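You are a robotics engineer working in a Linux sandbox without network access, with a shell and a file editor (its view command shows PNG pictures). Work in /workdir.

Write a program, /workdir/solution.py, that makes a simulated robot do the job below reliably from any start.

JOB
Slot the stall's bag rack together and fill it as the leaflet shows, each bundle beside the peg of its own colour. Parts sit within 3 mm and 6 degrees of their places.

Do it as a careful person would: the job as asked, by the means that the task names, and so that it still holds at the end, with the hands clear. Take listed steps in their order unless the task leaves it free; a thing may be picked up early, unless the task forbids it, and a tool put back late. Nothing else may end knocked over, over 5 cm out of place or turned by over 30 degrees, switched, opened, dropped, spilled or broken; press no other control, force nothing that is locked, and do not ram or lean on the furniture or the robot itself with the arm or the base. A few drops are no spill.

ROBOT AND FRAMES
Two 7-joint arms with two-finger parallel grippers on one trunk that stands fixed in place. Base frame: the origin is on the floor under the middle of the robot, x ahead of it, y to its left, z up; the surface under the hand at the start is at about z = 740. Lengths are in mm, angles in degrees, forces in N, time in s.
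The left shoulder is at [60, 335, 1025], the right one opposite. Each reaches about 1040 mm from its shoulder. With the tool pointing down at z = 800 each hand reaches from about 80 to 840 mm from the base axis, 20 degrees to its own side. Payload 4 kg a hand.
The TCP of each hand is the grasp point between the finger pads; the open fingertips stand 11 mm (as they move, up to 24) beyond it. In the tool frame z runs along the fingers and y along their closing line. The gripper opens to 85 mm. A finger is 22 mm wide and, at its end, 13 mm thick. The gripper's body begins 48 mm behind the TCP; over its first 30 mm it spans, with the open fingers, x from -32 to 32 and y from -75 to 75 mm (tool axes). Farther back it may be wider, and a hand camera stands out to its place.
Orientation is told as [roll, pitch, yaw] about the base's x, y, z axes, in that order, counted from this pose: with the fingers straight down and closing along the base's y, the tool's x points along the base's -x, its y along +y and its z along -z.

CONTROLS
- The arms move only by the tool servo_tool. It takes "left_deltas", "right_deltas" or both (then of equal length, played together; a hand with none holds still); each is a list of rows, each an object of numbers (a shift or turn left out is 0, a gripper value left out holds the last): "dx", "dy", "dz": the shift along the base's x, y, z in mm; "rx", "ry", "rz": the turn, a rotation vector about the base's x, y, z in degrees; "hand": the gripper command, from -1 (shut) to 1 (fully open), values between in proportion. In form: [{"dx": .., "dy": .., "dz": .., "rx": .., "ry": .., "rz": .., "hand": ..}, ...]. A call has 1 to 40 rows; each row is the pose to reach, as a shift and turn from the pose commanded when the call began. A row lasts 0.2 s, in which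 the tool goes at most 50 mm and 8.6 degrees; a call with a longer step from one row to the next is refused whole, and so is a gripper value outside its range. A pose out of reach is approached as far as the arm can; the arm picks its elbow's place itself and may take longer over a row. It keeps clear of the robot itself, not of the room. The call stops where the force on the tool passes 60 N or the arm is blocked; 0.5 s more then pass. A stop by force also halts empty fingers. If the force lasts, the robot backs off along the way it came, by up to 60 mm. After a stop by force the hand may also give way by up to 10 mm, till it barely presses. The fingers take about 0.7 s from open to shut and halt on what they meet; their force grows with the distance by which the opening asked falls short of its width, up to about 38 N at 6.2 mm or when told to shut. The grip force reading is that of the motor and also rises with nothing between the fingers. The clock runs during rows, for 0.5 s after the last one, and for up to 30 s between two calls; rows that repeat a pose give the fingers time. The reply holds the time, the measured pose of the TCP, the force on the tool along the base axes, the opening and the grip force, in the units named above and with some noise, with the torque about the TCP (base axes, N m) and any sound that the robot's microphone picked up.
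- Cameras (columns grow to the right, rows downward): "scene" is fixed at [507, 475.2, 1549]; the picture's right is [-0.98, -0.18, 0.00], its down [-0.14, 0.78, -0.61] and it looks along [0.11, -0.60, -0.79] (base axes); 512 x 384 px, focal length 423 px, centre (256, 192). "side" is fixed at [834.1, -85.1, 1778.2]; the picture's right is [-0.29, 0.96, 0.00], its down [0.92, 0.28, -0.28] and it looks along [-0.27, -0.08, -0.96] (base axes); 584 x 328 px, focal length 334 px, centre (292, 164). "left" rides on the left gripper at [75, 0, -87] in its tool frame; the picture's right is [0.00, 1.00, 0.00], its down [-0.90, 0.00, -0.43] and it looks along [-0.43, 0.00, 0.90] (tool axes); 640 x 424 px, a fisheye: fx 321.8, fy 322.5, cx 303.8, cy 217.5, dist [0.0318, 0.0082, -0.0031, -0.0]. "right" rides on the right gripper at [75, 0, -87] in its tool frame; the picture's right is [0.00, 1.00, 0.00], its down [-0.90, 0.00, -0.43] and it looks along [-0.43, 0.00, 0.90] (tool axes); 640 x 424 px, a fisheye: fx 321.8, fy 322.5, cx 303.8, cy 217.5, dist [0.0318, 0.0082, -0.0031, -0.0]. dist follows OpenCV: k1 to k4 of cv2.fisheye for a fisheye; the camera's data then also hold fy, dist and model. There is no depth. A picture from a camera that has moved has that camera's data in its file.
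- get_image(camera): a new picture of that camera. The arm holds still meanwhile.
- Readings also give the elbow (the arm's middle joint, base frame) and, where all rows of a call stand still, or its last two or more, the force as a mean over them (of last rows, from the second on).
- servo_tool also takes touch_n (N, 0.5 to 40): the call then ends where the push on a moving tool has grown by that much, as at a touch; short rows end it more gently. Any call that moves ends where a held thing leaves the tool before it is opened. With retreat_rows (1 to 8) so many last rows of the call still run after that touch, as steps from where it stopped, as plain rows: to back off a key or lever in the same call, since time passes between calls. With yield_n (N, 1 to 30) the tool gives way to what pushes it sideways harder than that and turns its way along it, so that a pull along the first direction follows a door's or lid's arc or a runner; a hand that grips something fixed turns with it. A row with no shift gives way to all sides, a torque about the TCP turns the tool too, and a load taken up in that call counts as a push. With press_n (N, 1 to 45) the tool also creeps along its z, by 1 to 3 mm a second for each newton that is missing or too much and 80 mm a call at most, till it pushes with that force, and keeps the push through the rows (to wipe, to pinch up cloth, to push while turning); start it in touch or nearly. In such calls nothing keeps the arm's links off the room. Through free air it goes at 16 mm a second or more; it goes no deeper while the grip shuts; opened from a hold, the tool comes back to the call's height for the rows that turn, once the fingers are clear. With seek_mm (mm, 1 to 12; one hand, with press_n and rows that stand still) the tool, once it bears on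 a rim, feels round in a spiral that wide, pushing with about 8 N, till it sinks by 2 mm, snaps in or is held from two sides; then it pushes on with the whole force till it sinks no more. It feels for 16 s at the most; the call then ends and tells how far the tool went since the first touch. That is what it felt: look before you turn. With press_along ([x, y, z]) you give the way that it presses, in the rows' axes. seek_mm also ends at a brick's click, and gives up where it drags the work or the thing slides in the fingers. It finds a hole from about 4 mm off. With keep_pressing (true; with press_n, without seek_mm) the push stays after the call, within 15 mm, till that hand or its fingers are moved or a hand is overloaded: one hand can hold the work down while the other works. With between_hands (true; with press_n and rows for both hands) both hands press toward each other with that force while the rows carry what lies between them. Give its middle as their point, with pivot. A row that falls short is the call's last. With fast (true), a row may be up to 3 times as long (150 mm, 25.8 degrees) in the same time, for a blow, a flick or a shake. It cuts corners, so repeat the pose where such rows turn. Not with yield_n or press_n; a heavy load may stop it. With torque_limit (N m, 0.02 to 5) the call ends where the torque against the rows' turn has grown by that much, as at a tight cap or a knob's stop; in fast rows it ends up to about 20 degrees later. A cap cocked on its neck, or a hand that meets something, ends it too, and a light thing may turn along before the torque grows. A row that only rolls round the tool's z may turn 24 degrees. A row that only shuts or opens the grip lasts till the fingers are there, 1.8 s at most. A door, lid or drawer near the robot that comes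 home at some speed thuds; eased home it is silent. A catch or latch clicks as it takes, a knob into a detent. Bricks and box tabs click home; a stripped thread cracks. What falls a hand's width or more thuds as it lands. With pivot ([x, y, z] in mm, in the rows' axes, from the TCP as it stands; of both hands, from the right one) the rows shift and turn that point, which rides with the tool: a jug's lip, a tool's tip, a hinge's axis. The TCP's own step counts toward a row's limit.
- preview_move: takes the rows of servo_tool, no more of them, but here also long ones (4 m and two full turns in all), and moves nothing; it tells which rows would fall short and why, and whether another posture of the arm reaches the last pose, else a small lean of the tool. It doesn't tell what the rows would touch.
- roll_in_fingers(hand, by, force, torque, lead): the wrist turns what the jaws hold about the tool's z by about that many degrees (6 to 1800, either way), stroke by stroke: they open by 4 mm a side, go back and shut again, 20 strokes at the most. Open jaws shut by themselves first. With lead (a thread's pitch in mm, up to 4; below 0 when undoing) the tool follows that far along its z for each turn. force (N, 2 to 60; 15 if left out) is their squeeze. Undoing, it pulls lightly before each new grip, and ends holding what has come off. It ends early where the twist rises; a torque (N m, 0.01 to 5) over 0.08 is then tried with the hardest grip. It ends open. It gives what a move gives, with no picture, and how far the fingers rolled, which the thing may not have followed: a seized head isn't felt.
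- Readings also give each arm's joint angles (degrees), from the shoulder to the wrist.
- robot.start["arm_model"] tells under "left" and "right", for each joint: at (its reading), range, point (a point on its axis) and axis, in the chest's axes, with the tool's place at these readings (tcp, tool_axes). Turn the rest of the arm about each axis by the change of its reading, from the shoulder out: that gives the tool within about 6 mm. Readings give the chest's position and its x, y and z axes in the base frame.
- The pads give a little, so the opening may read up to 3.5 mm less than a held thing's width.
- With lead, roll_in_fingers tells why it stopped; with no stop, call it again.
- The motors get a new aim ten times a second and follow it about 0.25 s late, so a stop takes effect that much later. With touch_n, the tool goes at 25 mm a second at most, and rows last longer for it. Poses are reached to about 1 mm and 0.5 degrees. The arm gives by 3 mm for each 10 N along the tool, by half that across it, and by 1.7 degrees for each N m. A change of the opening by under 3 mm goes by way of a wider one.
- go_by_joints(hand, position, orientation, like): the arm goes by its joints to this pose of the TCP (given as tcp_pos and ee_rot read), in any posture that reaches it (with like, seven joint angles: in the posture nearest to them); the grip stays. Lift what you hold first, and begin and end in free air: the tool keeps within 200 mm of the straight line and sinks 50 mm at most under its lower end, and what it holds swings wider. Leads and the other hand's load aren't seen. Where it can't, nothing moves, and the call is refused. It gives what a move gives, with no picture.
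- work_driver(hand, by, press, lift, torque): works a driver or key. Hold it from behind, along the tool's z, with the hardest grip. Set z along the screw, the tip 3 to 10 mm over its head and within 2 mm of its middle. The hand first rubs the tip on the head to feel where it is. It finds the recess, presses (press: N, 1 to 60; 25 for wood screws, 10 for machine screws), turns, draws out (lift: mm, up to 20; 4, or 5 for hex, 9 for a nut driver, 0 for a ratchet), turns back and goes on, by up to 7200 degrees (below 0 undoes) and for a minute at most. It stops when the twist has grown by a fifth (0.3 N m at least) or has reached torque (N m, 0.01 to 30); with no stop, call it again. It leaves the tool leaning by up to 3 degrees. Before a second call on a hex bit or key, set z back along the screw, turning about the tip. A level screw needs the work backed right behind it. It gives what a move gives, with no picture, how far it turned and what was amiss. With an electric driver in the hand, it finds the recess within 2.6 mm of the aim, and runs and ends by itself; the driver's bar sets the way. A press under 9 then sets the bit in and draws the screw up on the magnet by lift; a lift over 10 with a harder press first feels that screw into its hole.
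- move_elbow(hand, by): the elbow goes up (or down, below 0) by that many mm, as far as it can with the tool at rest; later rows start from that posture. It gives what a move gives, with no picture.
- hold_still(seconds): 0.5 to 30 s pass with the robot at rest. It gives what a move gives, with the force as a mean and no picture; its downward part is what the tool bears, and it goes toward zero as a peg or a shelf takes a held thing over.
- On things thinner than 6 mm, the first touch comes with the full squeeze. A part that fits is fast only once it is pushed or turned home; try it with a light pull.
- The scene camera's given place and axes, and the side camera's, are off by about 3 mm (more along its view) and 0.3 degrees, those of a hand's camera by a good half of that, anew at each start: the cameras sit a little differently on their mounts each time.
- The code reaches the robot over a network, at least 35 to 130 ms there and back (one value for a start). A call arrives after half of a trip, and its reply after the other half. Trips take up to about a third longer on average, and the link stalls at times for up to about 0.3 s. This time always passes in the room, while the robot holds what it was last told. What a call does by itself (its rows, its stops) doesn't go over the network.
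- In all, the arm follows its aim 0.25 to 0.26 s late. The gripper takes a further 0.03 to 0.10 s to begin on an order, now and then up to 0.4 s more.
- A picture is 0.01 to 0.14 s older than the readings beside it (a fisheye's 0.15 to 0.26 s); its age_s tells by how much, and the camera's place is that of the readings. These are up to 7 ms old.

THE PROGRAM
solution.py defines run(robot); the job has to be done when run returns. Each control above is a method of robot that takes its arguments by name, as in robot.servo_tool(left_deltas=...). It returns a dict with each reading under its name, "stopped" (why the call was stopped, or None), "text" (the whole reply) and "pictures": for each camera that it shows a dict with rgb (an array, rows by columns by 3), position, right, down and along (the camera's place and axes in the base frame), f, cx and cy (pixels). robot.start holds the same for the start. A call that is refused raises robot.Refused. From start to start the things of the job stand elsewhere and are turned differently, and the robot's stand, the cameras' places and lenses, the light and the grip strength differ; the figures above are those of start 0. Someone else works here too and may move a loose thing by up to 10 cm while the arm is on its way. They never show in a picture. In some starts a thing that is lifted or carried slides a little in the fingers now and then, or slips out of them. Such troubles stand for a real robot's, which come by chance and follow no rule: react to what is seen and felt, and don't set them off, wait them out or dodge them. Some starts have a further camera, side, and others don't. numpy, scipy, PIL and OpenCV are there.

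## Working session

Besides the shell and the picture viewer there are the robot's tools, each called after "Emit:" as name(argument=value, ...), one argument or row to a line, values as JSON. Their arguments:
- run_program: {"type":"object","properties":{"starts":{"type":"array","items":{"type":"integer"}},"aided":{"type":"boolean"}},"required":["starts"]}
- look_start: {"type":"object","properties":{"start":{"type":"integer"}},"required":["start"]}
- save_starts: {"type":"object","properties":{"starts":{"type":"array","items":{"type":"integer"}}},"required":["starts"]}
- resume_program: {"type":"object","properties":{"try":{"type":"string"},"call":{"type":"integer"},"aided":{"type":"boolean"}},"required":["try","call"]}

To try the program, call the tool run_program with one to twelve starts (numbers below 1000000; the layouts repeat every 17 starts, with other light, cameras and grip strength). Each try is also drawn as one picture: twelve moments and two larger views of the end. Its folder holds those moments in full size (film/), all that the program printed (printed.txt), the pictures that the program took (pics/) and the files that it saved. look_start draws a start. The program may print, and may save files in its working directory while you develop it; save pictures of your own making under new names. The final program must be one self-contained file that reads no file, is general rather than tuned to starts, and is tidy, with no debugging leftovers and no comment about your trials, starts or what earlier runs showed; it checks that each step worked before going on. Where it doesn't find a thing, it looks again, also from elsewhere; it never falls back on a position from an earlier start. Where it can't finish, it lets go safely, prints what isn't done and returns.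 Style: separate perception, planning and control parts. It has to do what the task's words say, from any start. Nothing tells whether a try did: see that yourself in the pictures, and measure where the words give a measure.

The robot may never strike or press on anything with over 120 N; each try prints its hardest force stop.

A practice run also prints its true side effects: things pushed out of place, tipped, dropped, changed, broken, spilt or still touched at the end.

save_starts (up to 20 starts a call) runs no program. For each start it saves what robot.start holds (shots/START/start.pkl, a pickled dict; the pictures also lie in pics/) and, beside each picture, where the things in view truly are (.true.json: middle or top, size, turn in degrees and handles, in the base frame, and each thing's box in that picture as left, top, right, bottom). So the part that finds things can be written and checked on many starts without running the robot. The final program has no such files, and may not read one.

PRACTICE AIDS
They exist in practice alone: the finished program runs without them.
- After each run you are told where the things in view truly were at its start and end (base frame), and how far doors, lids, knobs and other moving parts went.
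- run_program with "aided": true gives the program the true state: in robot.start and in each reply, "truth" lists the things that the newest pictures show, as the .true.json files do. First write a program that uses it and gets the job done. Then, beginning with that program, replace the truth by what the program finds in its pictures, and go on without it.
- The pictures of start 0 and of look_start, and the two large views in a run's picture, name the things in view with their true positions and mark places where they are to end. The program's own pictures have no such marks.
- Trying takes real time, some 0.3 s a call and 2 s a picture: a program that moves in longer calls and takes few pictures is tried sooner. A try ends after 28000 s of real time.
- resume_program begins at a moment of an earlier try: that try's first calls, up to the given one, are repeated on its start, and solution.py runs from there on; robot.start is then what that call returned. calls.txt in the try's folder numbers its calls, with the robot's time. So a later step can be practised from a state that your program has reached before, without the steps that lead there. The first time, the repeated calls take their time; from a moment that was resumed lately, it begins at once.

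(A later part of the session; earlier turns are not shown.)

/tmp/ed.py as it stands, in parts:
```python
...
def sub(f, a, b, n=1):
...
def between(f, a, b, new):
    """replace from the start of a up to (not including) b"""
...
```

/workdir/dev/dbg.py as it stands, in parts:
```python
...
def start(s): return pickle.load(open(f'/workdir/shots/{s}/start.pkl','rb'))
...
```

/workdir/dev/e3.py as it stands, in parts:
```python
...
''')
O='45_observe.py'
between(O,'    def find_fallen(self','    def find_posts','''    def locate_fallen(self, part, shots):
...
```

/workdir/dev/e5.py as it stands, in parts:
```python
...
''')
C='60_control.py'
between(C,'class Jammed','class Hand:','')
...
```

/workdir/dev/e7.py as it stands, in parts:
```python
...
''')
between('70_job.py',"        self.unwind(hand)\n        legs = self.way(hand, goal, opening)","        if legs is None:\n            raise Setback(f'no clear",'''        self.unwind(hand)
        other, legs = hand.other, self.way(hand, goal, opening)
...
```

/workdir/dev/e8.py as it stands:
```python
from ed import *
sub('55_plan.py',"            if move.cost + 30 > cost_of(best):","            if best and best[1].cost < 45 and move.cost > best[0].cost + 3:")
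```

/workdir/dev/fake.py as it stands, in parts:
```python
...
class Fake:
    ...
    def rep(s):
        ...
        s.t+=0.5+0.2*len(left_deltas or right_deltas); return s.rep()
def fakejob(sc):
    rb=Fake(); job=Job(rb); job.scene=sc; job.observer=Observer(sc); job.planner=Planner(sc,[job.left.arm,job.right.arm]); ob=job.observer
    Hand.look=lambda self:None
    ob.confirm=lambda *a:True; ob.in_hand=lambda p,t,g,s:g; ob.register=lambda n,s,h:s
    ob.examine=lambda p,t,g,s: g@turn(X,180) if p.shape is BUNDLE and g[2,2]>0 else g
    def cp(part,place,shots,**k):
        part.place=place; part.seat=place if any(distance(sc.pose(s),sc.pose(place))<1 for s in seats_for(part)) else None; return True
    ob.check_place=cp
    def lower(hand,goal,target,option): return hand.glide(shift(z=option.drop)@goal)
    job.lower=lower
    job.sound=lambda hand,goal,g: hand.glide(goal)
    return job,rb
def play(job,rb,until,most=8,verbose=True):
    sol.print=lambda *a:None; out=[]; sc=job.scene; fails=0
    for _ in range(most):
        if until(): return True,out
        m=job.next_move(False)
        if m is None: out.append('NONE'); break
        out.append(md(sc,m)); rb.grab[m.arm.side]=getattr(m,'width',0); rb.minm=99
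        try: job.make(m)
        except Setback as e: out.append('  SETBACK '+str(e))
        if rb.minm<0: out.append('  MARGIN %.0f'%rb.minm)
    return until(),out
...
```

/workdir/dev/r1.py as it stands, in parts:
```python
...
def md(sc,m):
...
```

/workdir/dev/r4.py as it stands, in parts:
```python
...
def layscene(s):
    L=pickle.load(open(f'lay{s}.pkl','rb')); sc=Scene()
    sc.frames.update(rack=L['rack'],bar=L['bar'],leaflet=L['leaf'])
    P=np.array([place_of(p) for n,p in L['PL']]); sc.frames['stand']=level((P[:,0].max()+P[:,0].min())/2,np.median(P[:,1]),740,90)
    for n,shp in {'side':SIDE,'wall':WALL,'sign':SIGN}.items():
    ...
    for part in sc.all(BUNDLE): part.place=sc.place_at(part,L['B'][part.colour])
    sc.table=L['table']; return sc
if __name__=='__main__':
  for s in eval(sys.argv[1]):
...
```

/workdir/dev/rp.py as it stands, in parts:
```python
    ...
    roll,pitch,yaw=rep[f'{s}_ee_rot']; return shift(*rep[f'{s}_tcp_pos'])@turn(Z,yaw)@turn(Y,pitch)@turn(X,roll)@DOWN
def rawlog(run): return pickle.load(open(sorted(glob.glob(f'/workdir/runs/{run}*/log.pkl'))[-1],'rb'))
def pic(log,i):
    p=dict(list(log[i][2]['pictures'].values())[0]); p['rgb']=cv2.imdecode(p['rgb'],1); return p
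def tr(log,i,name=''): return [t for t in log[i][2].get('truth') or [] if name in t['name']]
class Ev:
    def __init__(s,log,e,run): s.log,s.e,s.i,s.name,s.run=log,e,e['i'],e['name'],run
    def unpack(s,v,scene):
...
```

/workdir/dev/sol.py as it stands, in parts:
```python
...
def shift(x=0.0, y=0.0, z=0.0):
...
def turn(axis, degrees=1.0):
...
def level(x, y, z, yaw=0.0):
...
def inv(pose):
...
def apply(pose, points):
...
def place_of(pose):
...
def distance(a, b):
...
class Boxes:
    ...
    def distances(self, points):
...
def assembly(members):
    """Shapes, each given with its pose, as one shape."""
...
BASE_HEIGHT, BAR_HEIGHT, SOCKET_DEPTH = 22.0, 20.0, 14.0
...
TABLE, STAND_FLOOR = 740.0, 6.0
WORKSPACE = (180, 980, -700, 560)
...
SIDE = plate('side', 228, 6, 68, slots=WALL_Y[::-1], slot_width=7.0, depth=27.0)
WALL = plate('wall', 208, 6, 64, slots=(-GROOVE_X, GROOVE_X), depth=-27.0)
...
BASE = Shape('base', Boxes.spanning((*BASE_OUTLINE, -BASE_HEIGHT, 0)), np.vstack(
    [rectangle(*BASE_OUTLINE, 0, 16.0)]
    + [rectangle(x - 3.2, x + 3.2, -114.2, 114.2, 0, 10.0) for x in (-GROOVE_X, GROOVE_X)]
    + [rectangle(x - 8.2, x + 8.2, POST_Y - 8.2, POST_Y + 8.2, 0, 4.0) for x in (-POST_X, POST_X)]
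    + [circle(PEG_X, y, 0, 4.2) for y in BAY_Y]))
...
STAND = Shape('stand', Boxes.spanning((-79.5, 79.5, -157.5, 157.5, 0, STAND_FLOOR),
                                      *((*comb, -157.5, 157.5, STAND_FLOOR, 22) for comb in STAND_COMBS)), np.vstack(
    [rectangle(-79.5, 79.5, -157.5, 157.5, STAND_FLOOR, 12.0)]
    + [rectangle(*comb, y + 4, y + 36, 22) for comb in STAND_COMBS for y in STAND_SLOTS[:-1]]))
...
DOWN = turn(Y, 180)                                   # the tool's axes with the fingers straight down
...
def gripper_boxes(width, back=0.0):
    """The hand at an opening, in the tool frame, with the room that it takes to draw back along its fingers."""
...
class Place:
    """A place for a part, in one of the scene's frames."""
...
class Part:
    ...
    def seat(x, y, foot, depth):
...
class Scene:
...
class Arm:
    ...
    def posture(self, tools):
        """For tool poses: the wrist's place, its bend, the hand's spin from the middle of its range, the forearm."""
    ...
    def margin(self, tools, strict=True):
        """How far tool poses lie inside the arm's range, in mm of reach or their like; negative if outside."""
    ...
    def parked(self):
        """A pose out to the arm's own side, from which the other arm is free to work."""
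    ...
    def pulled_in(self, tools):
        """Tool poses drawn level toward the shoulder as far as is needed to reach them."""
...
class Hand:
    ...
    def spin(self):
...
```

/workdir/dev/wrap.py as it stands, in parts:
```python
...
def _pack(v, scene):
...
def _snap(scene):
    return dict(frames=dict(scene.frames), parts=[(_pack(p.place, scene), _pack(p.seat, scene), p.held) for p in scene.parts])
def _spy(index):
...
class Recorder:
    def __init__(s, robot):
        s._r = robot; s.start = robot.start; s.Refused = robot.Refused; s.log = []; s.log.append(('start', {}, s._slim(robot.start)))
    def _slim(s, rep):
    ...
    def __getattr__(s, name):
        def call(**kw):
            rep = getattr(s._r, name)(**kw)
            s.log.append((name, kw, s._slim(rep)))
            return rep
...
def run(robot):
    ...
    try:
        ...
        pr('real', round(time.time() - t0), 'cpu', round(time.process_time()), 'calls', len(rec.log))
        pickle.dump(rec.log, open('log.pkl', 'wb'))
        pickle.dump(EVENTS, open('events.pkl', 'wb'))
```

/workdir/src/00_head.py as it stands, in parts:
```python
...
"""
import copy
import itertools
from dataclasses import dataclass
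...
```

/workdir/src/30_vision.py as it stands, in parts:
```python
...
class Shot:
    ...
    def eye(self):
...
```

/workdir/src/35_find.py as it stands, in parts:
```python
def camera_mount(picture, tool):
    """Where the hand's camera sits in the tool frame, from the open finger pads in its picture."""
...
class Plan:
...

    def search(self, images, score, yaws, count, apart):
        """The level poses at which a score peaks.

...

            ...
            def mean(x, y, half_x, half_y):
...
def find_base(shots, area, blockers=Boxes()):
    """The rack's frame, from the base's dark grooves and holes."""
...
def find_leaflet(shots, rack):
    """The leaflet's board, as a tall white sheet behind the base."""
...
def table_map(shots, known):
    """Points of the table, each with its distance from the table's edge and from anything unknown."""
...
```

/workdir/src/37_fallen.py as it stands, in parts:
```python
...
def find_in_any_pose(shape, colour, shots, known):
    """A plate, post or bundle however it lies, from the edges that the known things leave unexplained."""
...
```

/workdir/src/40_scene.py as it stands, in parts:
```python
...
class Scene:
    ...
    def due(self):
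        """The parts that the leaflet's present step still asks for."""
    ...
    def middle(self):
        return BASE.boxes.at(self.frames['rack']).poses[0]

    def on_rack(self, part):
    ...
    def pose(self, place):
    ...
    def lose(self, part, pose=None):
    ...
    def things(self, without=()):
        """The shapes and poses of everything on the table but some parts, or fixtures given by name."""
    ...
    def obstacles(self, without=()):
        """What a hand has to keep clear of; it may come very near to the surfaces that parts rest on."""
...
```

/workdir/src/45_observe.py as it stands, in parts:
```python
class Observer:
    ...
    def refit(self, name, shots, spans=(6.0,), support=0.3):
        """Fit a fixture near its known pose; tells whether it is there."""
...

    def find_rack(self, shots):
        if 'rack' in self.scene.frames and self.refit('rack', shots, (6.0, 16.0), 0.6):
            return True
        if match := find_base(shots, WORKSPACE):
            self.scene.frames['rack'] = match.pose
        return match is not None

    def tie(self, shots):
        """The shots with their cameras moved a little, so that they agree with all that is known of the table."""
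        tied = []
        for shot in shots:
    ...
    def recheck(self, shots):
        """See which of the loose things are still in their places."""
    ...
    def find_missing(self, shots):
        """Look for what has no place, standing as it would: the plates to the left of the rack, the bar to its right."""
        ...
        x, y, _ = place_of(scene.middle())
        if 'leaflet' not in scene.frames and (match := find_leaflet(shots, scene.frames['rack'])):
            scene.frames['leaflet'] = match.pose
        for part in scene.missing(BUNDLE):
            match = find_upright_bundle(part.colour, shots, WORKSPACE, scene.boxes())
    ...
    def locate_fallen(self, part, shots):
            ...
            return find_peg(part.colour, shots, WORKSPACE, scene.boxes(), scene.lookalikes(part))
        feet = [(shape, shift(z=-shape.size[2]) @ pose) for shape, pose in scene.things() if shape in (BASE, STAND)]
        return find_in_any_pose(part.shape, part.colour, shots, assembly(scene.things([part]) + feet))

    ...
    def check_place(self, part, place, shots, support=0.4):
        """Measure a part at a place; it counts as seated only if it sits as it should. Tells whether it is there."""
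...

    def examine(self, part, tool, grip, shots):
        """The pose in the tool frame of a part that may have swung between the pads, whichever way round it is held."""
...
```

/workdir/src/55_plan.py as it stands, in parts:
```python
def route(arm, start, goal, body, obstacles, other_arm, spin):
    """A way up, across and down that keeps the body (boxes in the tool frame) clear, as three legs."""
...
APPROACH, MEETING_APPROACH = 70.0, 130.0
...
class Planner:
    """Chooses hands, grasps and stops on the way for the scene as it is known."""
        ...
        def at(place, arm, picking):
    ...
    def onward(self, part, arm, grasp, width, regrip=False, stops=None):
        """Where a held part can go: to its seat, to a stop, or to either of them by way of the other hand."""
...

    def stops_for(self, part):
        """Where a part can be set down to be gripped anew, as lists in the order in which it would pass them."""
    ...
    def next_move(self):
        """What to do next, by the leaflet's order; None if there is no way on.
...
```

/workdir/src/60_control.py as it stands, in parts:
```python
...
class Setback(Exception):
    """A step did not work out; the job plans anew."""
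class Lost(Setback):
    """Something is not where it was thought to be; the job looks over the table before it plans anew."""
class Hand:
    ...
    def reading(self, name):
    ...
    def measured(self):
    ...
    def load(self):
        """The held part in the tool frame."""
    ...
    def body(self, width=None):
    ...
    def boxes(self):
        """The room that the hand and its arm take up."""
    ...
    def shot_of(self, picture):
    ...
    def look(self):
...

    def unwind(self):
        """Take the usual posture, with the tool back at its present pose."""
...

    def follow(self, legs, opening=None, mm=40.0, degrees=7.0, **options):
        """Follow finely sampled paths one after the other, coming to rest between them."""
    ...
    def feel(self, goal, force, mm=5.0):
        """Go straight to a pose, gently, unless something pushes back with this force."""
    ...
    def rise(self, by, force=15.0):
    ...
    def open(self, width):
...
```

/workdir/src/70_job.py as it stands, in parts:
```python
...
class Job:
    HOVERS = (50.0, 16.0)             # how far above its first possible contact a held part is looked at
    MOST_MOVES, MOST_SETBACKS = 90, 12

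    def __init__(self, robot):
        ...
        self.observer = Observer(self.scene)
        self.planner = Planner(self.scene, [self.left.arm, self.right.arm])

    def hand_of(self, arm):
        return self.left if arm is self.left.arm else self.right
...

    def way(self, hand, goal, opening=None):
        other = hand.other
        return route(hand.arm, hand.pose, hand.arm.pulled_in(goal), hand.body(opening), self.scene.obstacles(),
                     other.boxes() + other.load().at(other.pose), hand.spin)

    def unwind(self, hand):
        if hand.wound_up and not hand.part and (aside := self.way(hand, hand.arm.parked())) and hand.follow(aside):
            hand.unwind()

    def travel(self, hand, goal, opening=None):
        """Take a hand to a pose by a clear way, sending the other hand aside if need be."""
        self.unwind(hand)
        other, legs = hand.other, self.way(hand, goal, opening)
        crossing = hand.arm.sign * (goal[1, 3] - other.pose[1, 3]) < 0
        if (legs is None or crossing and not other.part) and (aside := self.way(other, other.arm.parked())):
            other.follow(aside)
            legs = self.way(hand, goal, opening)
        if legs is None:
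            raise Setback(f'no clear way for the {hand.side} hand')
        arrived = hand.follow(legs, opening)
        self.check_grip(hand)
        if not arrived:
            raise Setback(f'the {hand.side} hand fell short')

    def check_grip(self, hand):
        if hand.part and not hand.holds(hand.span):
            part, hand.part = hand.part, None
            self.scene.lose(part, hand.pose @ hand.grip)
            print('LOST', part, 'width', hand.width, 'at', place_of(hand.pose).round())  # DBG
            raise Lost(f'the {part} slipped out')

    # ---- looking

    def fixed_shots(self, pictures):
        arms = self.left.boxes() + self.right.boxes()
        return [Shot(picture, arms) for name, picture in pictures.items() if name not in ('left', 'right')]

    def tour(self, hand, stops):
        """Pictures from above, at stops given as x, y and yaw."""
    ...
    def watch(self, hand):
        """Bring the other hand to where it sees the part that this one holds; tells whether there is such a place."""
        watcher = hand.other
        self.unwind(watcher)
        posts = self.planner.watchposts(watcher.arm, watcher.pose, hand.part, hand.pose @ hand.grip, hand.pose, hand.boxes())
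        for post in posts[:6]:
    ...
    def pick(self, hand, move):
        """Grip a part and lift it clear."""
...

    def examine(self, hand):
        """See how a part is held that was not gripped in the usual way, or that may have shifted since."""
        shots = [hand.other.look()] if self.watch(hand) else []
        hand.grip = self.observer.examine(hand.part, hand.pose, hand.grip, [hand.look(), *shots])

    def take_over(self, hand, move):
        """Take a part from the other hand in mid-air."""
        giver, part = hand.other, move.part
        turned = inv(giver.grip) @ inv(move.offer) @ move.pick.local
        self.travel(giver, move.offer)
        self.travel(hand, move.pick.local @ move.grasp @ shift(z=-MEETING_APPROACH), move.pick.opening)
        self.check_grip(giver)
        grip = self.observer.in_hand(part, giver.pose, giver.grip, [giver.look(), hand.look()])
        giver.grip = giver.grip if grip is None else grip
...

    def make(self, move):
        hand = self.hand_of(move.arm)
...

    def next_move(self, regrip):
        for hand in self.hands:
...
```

```bash
cd /workdir/dev; cat > x1.py <<'E'
from ed import *
sub('45_observe.py', '''        feet = [(shape, shift(z=-shape.size[2]) @ pose) for shape, pose in scene.things() if shape in (BASE, STAND)]
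        return find_in_any_pose(part.shape, part.colour, shots, assembly(scene.things([part]) + feet))''',
'''        underside = BASE, shift(z=-BASE_HEIGHT) @ scene.frames['rack']
        return find_in_any_pose(part.shape, part.colour, shots, assembly([*scene.things([part]), underside]))''')
# ---- control
between('60_control.py', '    def unwind(self):', '    def follow(', '''    def swing_to(self, goal):
        """Go to a pose by the joints, and take the usual posture there."""
        self.readings = self.other.readings = self.robot.go_by_joints(
            hand=self.side, position=place_of(goal).tolist(), like=[-15, 15, 0, 95, 0, 70, 0],
            orientation=Rotation.from_matrix((goal @ DOWN)[:3, :3]).as_euler('xyz', degrees=True).tolist())
        self.pose, self.gain = self.measured(), 1.0
        print('   unwound', self.side, self.reading('joint angles'), self.readings['stopped'])  # DBG

''')
# ---- job
between('70_job.py', '    def way(self', '    def check_grip', '''    def way(self, hand, goal, opening=None):
        """The legs of a clear way to a pose, direct or round by the hand's own side; None if there is none."""
        arm, other = hand.arm, hand.other
        room = hand.body(opening), self.scene.obstacles(), other.boxes() + other.load().at(other.pose)
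        goal = arm.pulled_in(goal)
        if legs := route(arm, hand.pose, goal, *room, hand.spin):
            return legs
        back = route(arm, arm.parked(), goal, *room, None)
        out = back and route(arm, hand.pose, arm.parked(), *room, hand.spin)
        return out and out + back

    def park(self, hand):
        """Send a hand aside; an empty one goes by its joints if it finds no plain way or its shoulder is wound up."""
        legs = self.way(hand, hand.arm.parked())
        if (not (legs and hand.follow(legs)) or hand.wound_up) and not hand.part:
            hand.rise(max(TABLE + 290 - hand.pose[2, 3], 0))
            hand.swing_to(hand.arm.parked())

    def travel(self, hand, goal, opening=None):
        """Take a hand to a pose by a clear way, sending the other hand aside if need be."""
        if hand.wound_up and not hand.part:
            self.park(hand)
        other, legs = hand.other, self.way(hand, goal, opening)
        crossing = hand.arm.sign * (goal[1, 3] - other.pose[1, 3]) < 0
        if legs is None or crossing and not other.part:
            self.park(other)
            legs = self.way(hand, goal, opening)
        if legs is None:
            raise Setback(f'no clear way for the {hand.side} hand')
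        arrived = hand.follow(legs, opening)
        self.check_grip(hand)
        if not arrived:
            raise Setback(f'the {hand.side} hand fell short')

''')
sub('70_job.py', '''        self.unwind(watcher)
''', '''        if watcher.wound_up:
            self.park(watcher)
''')
between('70_job.py', '    def examine(self', '    def take_over', '''    def examine(self, hand):
        """See how a part is held that was not gripped in the usual way, or that may have shifted since."""
        watched = self.watch(hand)
        if not watched:
            x, y, z = place_of(self.scene.middle()) + 330 * Z - place_of(hand.pose)
            self.travel(hand, shift(min(x, 0), y + 60 * hand.arm.sign, z) @ hand.pose)
            watched = self.watch(hand)
        shots = [hand.look()] + ([hand.other.look()] if watched else [])
        hand.grip = self.observer.examine(hand.part, hand.pose, hand.grip, shots)

''')
sub('70_job.py', '''        self.travel(giver, move.offer)
        self.travel(hand, move.pick.local @ move.grasp @ shift(z=-MEETING_APPROACH), move.pick.opening)
        self.check_grip(giver)
''', '''        ready = move.pick.local @ move.grasp @ shift(z=-MEETING_APPROACH)
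        self.travel(giver, move.offer)
        self.travel(hand, ready, move.pick.opening)
        self.travel(giver, move.offer)
        if distance(hand.pose, ready) > 15:
            raise Setback('the hands found no way to meet')
''')
sub('70_job.py', '''    def make(self, move):''', '''    def lay_down(self, hand):
        """Lay a held part that can go nowhere else on the bare table, however it hangs."""
        part, goal = hand.part, self.planner.last_resort(hand.arm, hand.load(), hand.width)
        self.travel(hand, shift(z=25) @ goal)
        hand.feel(shift(z=-15) @ goal, 4.0)
        hand.open(min(hand.width + 20, 85))
        hand.part = None
        self.scene.lose(part, hand.pose @ hand.grip)
        hand.rise(80.0)
        raise Lost(f'the {part} had to be laid down')

    def make(self, move):''')
between('70_job.py', '    def next_move(self, regrip)', None, '''    def step(self, troubles):
        """Make one move: on with a part that is held, or else the next that the leaflet asks for."""
        for hand in self.hands:
            if hand.part:
                move = None
                if len(troubles) < 4:
                    self.examine(hand)
                    self.check_grip(hand)
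                    regrip = bool(troubles) and not isinstance(troubles[-1], Lost)
                    move = self.planner.onward(hand.part, hand.arm, inv(hand.grip), max(hand.span, hand.width), regrip)
                return self.make(move) if move else self.lay_down(hand)
        move = self.planner.next_move()
        if move is None:
            raise Lost(f'no way was found to bring the {self.scene.due()[0]} into the rack')
        return self.make(move)

    def debug_hook(self):  # DBG
        pass  # DBG

    def work(self):
        """Go through the leaflet's steps, one move at a time; troubles are the setbacks since the last good move."""
        troubles, first_shots = [], self.first_look()
        for _ in range(self.MOST_STEPS):
            try:
                if not self.surveys or troubles and isinstance(troubles[-1], Lost):
                    self.survey(first_shots)
                    self.debug_hook()  # DBG
                if not self.scene.due() and self.inspect():
                    return
                self.step(troubles)
                troubles = []
            except (Setback, self.robot.Refused) as setback:
                troubles.append(setback)
                print('Setback:', setback)
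                if len(troubles) > self.MOST_TROUBLES:
                    return

    def finish(self):
        """Let go of anything still held, take the hands clear, and tell how the job stands."""
        for hand in self.hands:
            with contextlib.suppress(Setback, self.robot.Refused):
                if hand.part:
                    self.lay_down(hand)
            with contextlib.suppress(Setback, self.robot.Refused):
                self.park(hand)
        left = [str(part) for part in self.scene.parts if not part.seat]
        print(f'Not done; not in the rack: {", ".join(left)}.' if left else 'Done: the rack is built and filled.')


def run(robot):
    job = Job(robot)
    try:
        job.work()
    finally:
        job.finish()
''')
sub('70_job.py', "    MOST_MOVES, MOST_SETBACKS = 90, 12", "    MOST_STEPS, MOST_TROUBLES = 100, 7")
sub('70_job.py', '''        self.planner = Planner(self.scene, [self.left.arm, self.right.arm])
''', '''        self.planner = Planner(self.scene, [self.left.arm, self.right.arm])
        self.surveys = 0
''')
between('70_job.py', '    def tour(self', '    def search(', '''    def tour(self, hand, centre, stops):
        """Pictures from above, at stops given as x and y from a centre, and yaw; a blocked stop is left out."""
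        shots = []
        for x, y, yaw in stops:
            goal = level(centre[0] + x, centre[1] + y, TABLE + 250 + 130 * bool(hand.part), yaw) @ DOWN
            while hand.arm.margin(goal) < 10 and goal[0, 3] > 400:
                goal = shift(-10) @ goal
            with contextlib.suppress(Setback):
                self.travel(hand, goal, None if hand.part else 85.0)
                shots.append(hand.look())
        return shots

    def first_look(self):
        """Locate the hands' cameras on their mounts; returns the pictures of the start."""
        pictures = self.robot.start['pictures']
        for hand in self.hands:
            mount = camera_mount(pictures[hand.side], hand.pose)
            hand.mount = hand.mount if mount is None else mount
        shots = [hand.shot_of(pictures[hand.side]) for hand in self.hands] + self.fixed_shots(pictures)
        self.observer.find_rack(shots)
        return shots

    def survey(self, first_shots):
        """Look over the whole table, each time from slightly other places, and find anew all that is not seated."""
        scene, observer = self.scene, self.observer
        for hand in self.hands:
            if hand.pose[2, 3] < TABLE + 220:
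                hand.rise(TABLE + 240 - hand.pose[2, 3])
        centre = place_of(scene.middle()) + apply(turn(Z, 137 * self.surveys), 30 * X) * bool(self.surveys)
        shots = self.tour(self.left, centre, self.LEFT_STOPS) + self.tour(self.right, centre, self.RIGHT_STOPS)
        self.surveys += 1
        if not observer.find_rack(shots) and 'rack' not in scene.frames:
            raise Lost('the base is not to be seen')
        observer.find_leaflet(first_shots, shots)
        observer.recheck(shots)
        observer.find_missing(shots)
        print('missing', [str(part) for part in scene.parts if not part.place], list(scene.frames))  # DBG
        for part in scene.parts:
            if not part.place and not part.held:
                self.search(part, shots)
        scene.table = table_map(shots + first_shots * (self.surveys == 1), scene.boxes())

    def inspect(self):
        """Look over the finished rack; tells whether all that can work loose still sits as it should."""
        shots = self.observer.tie(self.tour(self.right, place_of(self.scene.middle()), self.LAST_STOPS))
        for part in self.scene.parts:
            if part.shape not in (SIDE, WALL):
                self.observer.check_place(part, part.seat, shots, 0.6)
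        return not self.scene.due()

''')
sub('70_job.py', '''    MOST_STEPS,''', '''    LEFT_STOPS = ((-80, 250, 90), (100, 250, 90), (60, 230, 180), (0, 300, 270))
    RIGHT_STOPS = ((0, -60, 90), (-130, -350, 90), (0, -350, 90), (130, -350, 90), (120, -300, 180), (100, -230, 270),
                   (-80, -230, 270))
    LAST_STOPS = ((-30, -130, 270), (30, -60, 180), (-30, 40, 90))
    MOST_STEPS,''')
sub('45_observe.py', '''        if 'leaflet' not in scene.frames and (match := find_leaflet(shots, scene.frames['rack'])):
            scene.frames['leaflet'] = match.pose
''', '')
sub('45_observe.py', '''    def tie(self, shots):''', '''    def find_leaflet(self, *series):
        frames = self.scene.frames
        for shots in series:
            if 'leaflet' not in frames and (match := find_leaflet(shots, frames['rack'])):
                frames['leaflet'] = match.pose

    def tie(self, shots):''')
sub('40_scene.py', '''        return BASE.boxes.at(self.frames['rack']).poses[0]
''', '''        """The middle of the base, or of the workspace as long as the base has not been found."""
        if 'rack' not in self.frames:
            return shift(*np.reshape(WORKSPACE, (2, 2)).mean(1), TABLE)
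        return BASE.boxes.at(self.frames['rack']).poses[0]
''')
sub('00_head.py', 'import copy\n', 'import contextlib\nimport copy\n')
sub('55_plan.py', '''    def stops_for(self, part):''', '''    def last_resort(self, arm, load, width):
        """A tool pose, fingers down, that lays a load on the roomiest bit of table within reach."""
        points, room = self.scene.table
        room = np.minimum(room, self.scene.boxes().distances(points).min(1))
        poses = np.tile(turn(Z, 180) @ DOWN, (len(points), 1, 1))
        corners = apply(poses[0], (load + gripper_boxes(width)).corners())
        poses[:, :3, 3] = points - [*apply(poses[0], place_of(load.poses[0]))[:2], corners[:, 2].min()]
        return poses[np.argmax(np.minimum(room, 170) + np.minimum(arm.margin(shift(z=100) @ poses) - 20, 0) * 10)]

    def stops_for(self, part):''')
E
PYTHONPATH=. python3 x1.py; grep -n "def find_leaflet" -A28 ../src/35_find.py; grep -n "def find_base" -A22 ../src/35_find.py; cat build.py
```

```text
115:def find_leaflet(shots, rack):
116-    """The leaflet's board, as a tall white sheet behind the base."""
117-    x, y, _ = place_of(rack)
118-    grid = np.array(list(itertools.product(np.arange(130, 400, 12), np.arange(-380, 380, 15), np.arange(-30, 31, 5))))
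119-    poses = np.tile(shift(x, y, TABLE + 4), (len(grid), 1, 1))
120-    poses[:, :2, 3] += grid[:, :2]
121-    poses[:, :3, :3] = Rotation.from_euler('ZY', np.c_[grid[:, 2], np.full(len(grid), LEAFLET_LEAN)], True).as_matrix()
122-    rim = LEAFLET.lines[::3]
123-    outward = np.cross(rim[:, 3:], X)
124-    scores = 0.0
125-    for shot in shots:
126-        paper = shot.tones[..., 2] + 2 * shot.tones[..., 1] - 2 * length(shot.tones[..., :2] - (0, 0.1))
127-        paper = cv2.GaussianBlur(cv2.morphologyEx(paper, cv2.MORPH_CLOSE, np.ones((5, 5), np.uint8)), (0, 0), 1.5)
128-        (inner, seen), (outer, _) = (shot.project(apply(poses, rim[:, :3] + k * outward)) for k in (-12, 12))
129-        scores = scores + (np.clip(sample(paper, inner) - sample(paper, outer), -0.25, 0.25) * seen).mean(1)
130-    pose = sweep(LEAFLET, poses[np.argmax(scores)], shots, (9, 12, 0, 0, 0, 3), (3, 3, 1, 1, 1, 1))
131-    return best_of([fit(LEAFLET, pose, shots, np.array([10, 10, 5, 1, 2, 3]))], 0.45, 40)
132-
133-
134-def find_upright_bundle(colour, shots, area, blockers):
135-    """A bundle that stands on its long edge, from the band across its tinted top."""
136-    def score(band, tint):
137-        return (band(0, 0, 14, 16) - 0.25 * (band(-21, 0, 4, 15) + band(21, 0, 4, 15))
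138-                + np.minimum(tint(-49, 0, 32, 15), tint(49, 0, 32, 15))
139-                - 0.25 * (tint(0, -25, 80, 4) + tint(0, 25, 80, 4)) - 0.1 * (tint(-89, 0, 4, 15) + tint(89, 0, 4, 15)))
140-
141-    plan = Plan(area, TABLE + BUNDLE.size[2], 3.0)
142-    band = plan.blend(shots, lambda shot: shot.paint(colour))
143-    tint = plan.blend(shots, lambda shot: paint_in(cv2.GaussianBlur(shot.tones, (0, 0), 2.0), colour, faint=True))
82:def find_base(shots, area, blockers=Boxes()):
83-    """The rack's frame, from the base's dark grooves and holes."""
84-    def score(dark):
85-        holes = sum(dark(x, POST_Y, 7, 7) for x in (-POST_X, POST_X)) + sum(dark(PEG_X, y, 4, 4) for y in BAY_Y)
86-        return (np.minimum(dark(-GROOVE_X, 0, 3, 112), dark(GROOVE_X, 0, 3, 112)) + 0.12 * holes
87-                - dark(0, 0, 75, 110) - 0.7 * dark(PEG_X, 0, 14, 120))
88-
89-    plan = Plan(area, TABLE + BASE_HEIGHT, 3.0)
90-    poses = plan.search([plan.blend(shots, dark_lines)], score, np.arange(0, 360, 2.0), 2, 12)
91-    return best_of((settle(BASE, pose, shots, blockers, 8.0) for pose in poses), 0.4, 60)
92-
93-
94-def find_bar(shots, area, blockers):
95-    """The bar, as a strip of wood with bare table around it; its x points to the end with the posts."""
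96-    def score(wood):
97-        return (wood(0, 0, 152, 17) - 0.6 * np.maximum(wood(0, -29, 150, 5), wood(0, 29, 150, 5))
98-                - 0.05 * (wood(-163, 0, 7, 16) + wood(163, 0, 7, 16)))
99-
100-    def posts_seen(pose):
101-        return sum(edge_scores(POST, post_in_bar(pose, x)[None], shots, blockers)[0] for x in BAR_POSTS)
102-
103-    plan = Plan(area, TABLE + BAR_HEIGHT, 3.0)
104-    wood = plan.blend(shots, lambda shot: ramp(shot.tones[..., 0], 0.04, 0.12) * ramp(shot.tones[..., 2], -0.9, -0.6),
import glob,sys
src=''.join(open(f).read() for f in sorted(glob.glob('/workdir/src/*.py')))
extra=''.join(open(f).read() for f in sys.argv[1:])
open('/workdir/solution.py','w').write(src.rstrip('\n')+'\n'+extra)
open('/workdir/dev/sol.py','w').write(src)
```

```bash
cd /workdir/dev; cat > x1.py <<'E'
from ed import *
sub('45_observe.py', '''    def find_leaflet(self, *series):
        frames = self.scene.frames
        for shots in series:
            if 'leaflet' not in frames and (match := find_leaflet(shots, frames['rack'])):
                frames['leaflet'] = match.pose

''', '')
between('45_observe.py', '    def find_rack(self', '    def tie(', '''    def find_rack(self, shots):
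        """Look for the base, and for the leaflet behind it; tells whether the base's place is known."""
        frames = self.scene.frames
        if not ('rack' in frames and self.refit('rack', shots, (6.0, 16.0), 0.6)) and (match := find_base(shots, WORKSPACE)):
            frames['rack'] = match.pose
        if 'rack' in frames and 'leaflet' not in frames and (match := find_leaflet(shots, frames['rack'])):
            frames['leaflet'] = match.pose
        return 'rack' in frames

''')
sub('70_job.py', '''        if not observer.find_rack(shots) and 'rack' not in scene.frames:
            raise Lost('the base is not to be seen')
        observer.find_leaflet(first_shots, shots)
''', '''        if not observer.find_rack(shots):
            raise Lost('the base is not to be seen')
''')
sub('70_job.py', '''        scene.table = table_map(shots + first_shots * (self.surveys == 1), scene.boxes())
''', '''        scene.table = table_map([*shots, *others], scene.boxes())
''')
sub('70_job.py', "def survey(self, first_shots):", "def survey(self, others):")
sub('70_job.py', '''        troubles, first_shots = [], self.first_look()
''', '''        troubles = []
''')
sub('70_job.py', '''                    self.survey(first_shots)
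''', '''                    self.survey([] if self.surveys else self.first_look())
''')
E
PYTHONPATH=. python3 x1.py
python3 - <<'E'
s=open('wrap.py').read()
s=s.replace("s.log = []; s.log.append(('start', {}, s._slim(robot.start)))","s.log = []; s.f = open('log.pkl', 'wb'); s._add(('start', {}, s._slim(robot.start)))\n    def _add(s, e):\n        pickle.dump(e, s.f); s.f.flush(); s.log.append(None)")
s=s.replace("s.log.append((name, kw, s._slim(rep)))","s._add((name, kw, s._slim(rep)))")
s=s.replace("        pickle.dump(rec.log, open('log.pkl', 'wb'))\n","")
s=s.replace("parts=[(_pack(p.place, scene), _pack(p.seat, scene), p.held) for p in scene.parts])","parts=[(_pack(p.place, scene), _pack(p.seat, scene), p.held) for p in scene.parts], last=[p.last for p in scene.parts])")
open('wrap.py','w').write(s)
s=open('rp.py').read()
s=s.replace("def rawlog(run): return pickle.load(open(sorted(glob.glob(f'/workdir/runs/{run}*/log.pkl'))[-1],'rb'))","""def rawlog(run):
    f=open(sorted(glob.glob(f'/workdir/runs/{run}*/log.pkl'))[-1],'rb'); out=[pickle.load(f)]
    if isinstance(out[0],list): return out[0]
    try:
        while True: out.append(pickle.load(f))
    except Exception: return out""")
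s=s.replace("        return sc\n    def load","        for p,l in zip(sc.parts,d.get('last',())): p.last=l\n        return sc\n    def load")
open('rp.py','w').write(s)
s=open('fake.py').read()
s=s.replace("""        m=job.next_move(False)
        if m is None: out.append('NONE'); break
        out.append(md(sc,m)); rb.grab[m.arm.side]=getattr(m,'width',0); rb.minm=99
        try: job.make(m)
        except Setback as e: out.append('  SETBACK '+str(e))
""","""        def make(m):
            out.append(md(sc,m)); rb.grab[m.arm.side]=getattr(m,'width',0); Job.make(job,m)
        job.make=make; rb.minm=99
        try: job.step([])
        except Setback as e:
            out.append('  SETBACK '+str(e))
            if 'no way was' in str(e): break
""")
s=s.replace("def fakejob(sc):","""def _gbj(s,hand,position,orientation,like):
    p=np.eye(4); p[:3,:3]=R.from_euler('xyz',orientation,degrees=True).as_matrix(); p=p@DOWN; p[:3,3]=position; s.pose[hand]=p; s.spin[hand]=float(s.arms[hand].posture(p)[2]); builtins.print('      (by joints)'); return s.rep()
Fake.go_by_joints=_gbj
def fakejob(sc):""")
open('fake.py','w').write(s)
E
cat > plan2.py <<'E'
PLANS = [[('peg', 0, .2), ('peg', 2, .7), ('post', 0, .3), ('sign', 0, .5), ('bundle', 1, .2), ('bundle', 3, .5)],
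         [('peg', 1, .4), ('peg', 3, .9), ('post', 1, .5), ('bundle', 0, .35), ('bundle', 2, .65)],
         [('peg', 0, .55), ('peg', 1, .1), ('post', 0, .75), ('sign', 0, .8), ('bundle', 1, .45), ('bundle', 2, .15)],
         [('peg', 2, .3), ('peg', 3, .6), ('post', 1, .15), ('bundle', 0, .55), ('bundle', 3, .3)],
         [('peg', 0, .8), ('peg', 2, .45), ('post', 0, .95), ('sign', 0, .25), ('bundle', 1, .8), ('bundle', 2, .4)],
         [('peg', 1, .65), ('peg', 3, .35), ('post', 1, .6), ('bundle', 0, .25), ('bundle', 2, .9)]]
def debug_hook(self):
    for p in self.scene.parts:
        if not p.place and not p.held and p.last is not None:
            print('GIVEN UP', p); p.place = p.seat = Place('table', shift(2000, 2000 + 200 * self.scene.parts.index(p), 800))
Job.debug_hook = debug_hook
_next = Planner.next_move
def next_move(self):
    sc = self.scene
    for _ in range(4):
        if not sc.due(): raise RuntimeError('STOP')
        move = _next(self)
        if move: return move
        for p in sc.due()[::-1]:
            if p.place and p.last is not None: print('NO RESCUE', p); p.seat = p.place
Planner.next_move = next_move
_fast = Scene.fast
Scene.fast = lambda self, name: [p for p in _fast(self, name) if name == 'bar' or p.seat.frame == 'rack']
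_inspect = Job.inspect
def inspect(self):
    if any(p.seat.frame != 'rack' for p in self.scene.parts): return True
    return _inspect(self)
Job.inspect = inspect
E
cd ..; python3 dev/build.py dev/wrap.py dev/drop.py dev/plan2.py; cd dev; (OMP_NUM_THREADS=1 python3 r4.py "[6,9,13]" &  OMP_NUM_THREADS=1 python3 fake.py "range(17)" | grep -E '^[0-9]|SETB|MARG|joints'; wait)
```

```text
0 True t 0 cpu 0
1 True t 54 cpu 10
2 True t 49 cpu 1
3 True t 262 cpu 45
4 True t 55 cpu 2
5 True t 128 cpu 8
6 True t 32 cpu 1
7 True t 46 cpu 1
8 True t 90 cpu 3
9 True t 77 cpu 3
10 True t 0 cpu 0
11 True t 33 cpu 1
12 True t 65 cpu 2
13 False t 0 cpu 0
      SETBACK no way was found to bring the orange bundle into the rack
15 False t 300 cpu 9
16 True t 63 cpu 2
6 True 23 t 795 cpu 57 []
      side left w6 c2 pad[ 0  0 22] z[ 0.  0. -1.] y[0. 1. 0.] lean 0 o24
      side left w6 c10 pad[50  0 31] z[-0.4  0.  -0.9] y[-0. -1.  0.] lean 25 o24
9 True 20 t 694 cpu 23 []
      green bundle right w34 c12 pad[ 0 -1 32] z[ 0.  -0.4 -0.9] y[ 0.   0.9 -0.4] lean 21 o68
      green bundle right w34 c0 pad[ 0 -1 32] z[ 0.  -0.4 -0.9] y[ 0.   0.9 -0.4] -> table[ 740. -290.  792.]
13 True 18 t 631 cpu 28 []
```

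```bash
rm -rf /tmp/slots; cd /workdir; python3 -c "import ast;ast.parse(open('solution.py').read())"; df -h /workdir | tail -1; free -m | head -2
```

```text
/dev/vda        252G  6.5G   75G   8% /
               total        used        free      shared  buff/cache   available
Mem:            3991         383        3351          13         484        3608
```

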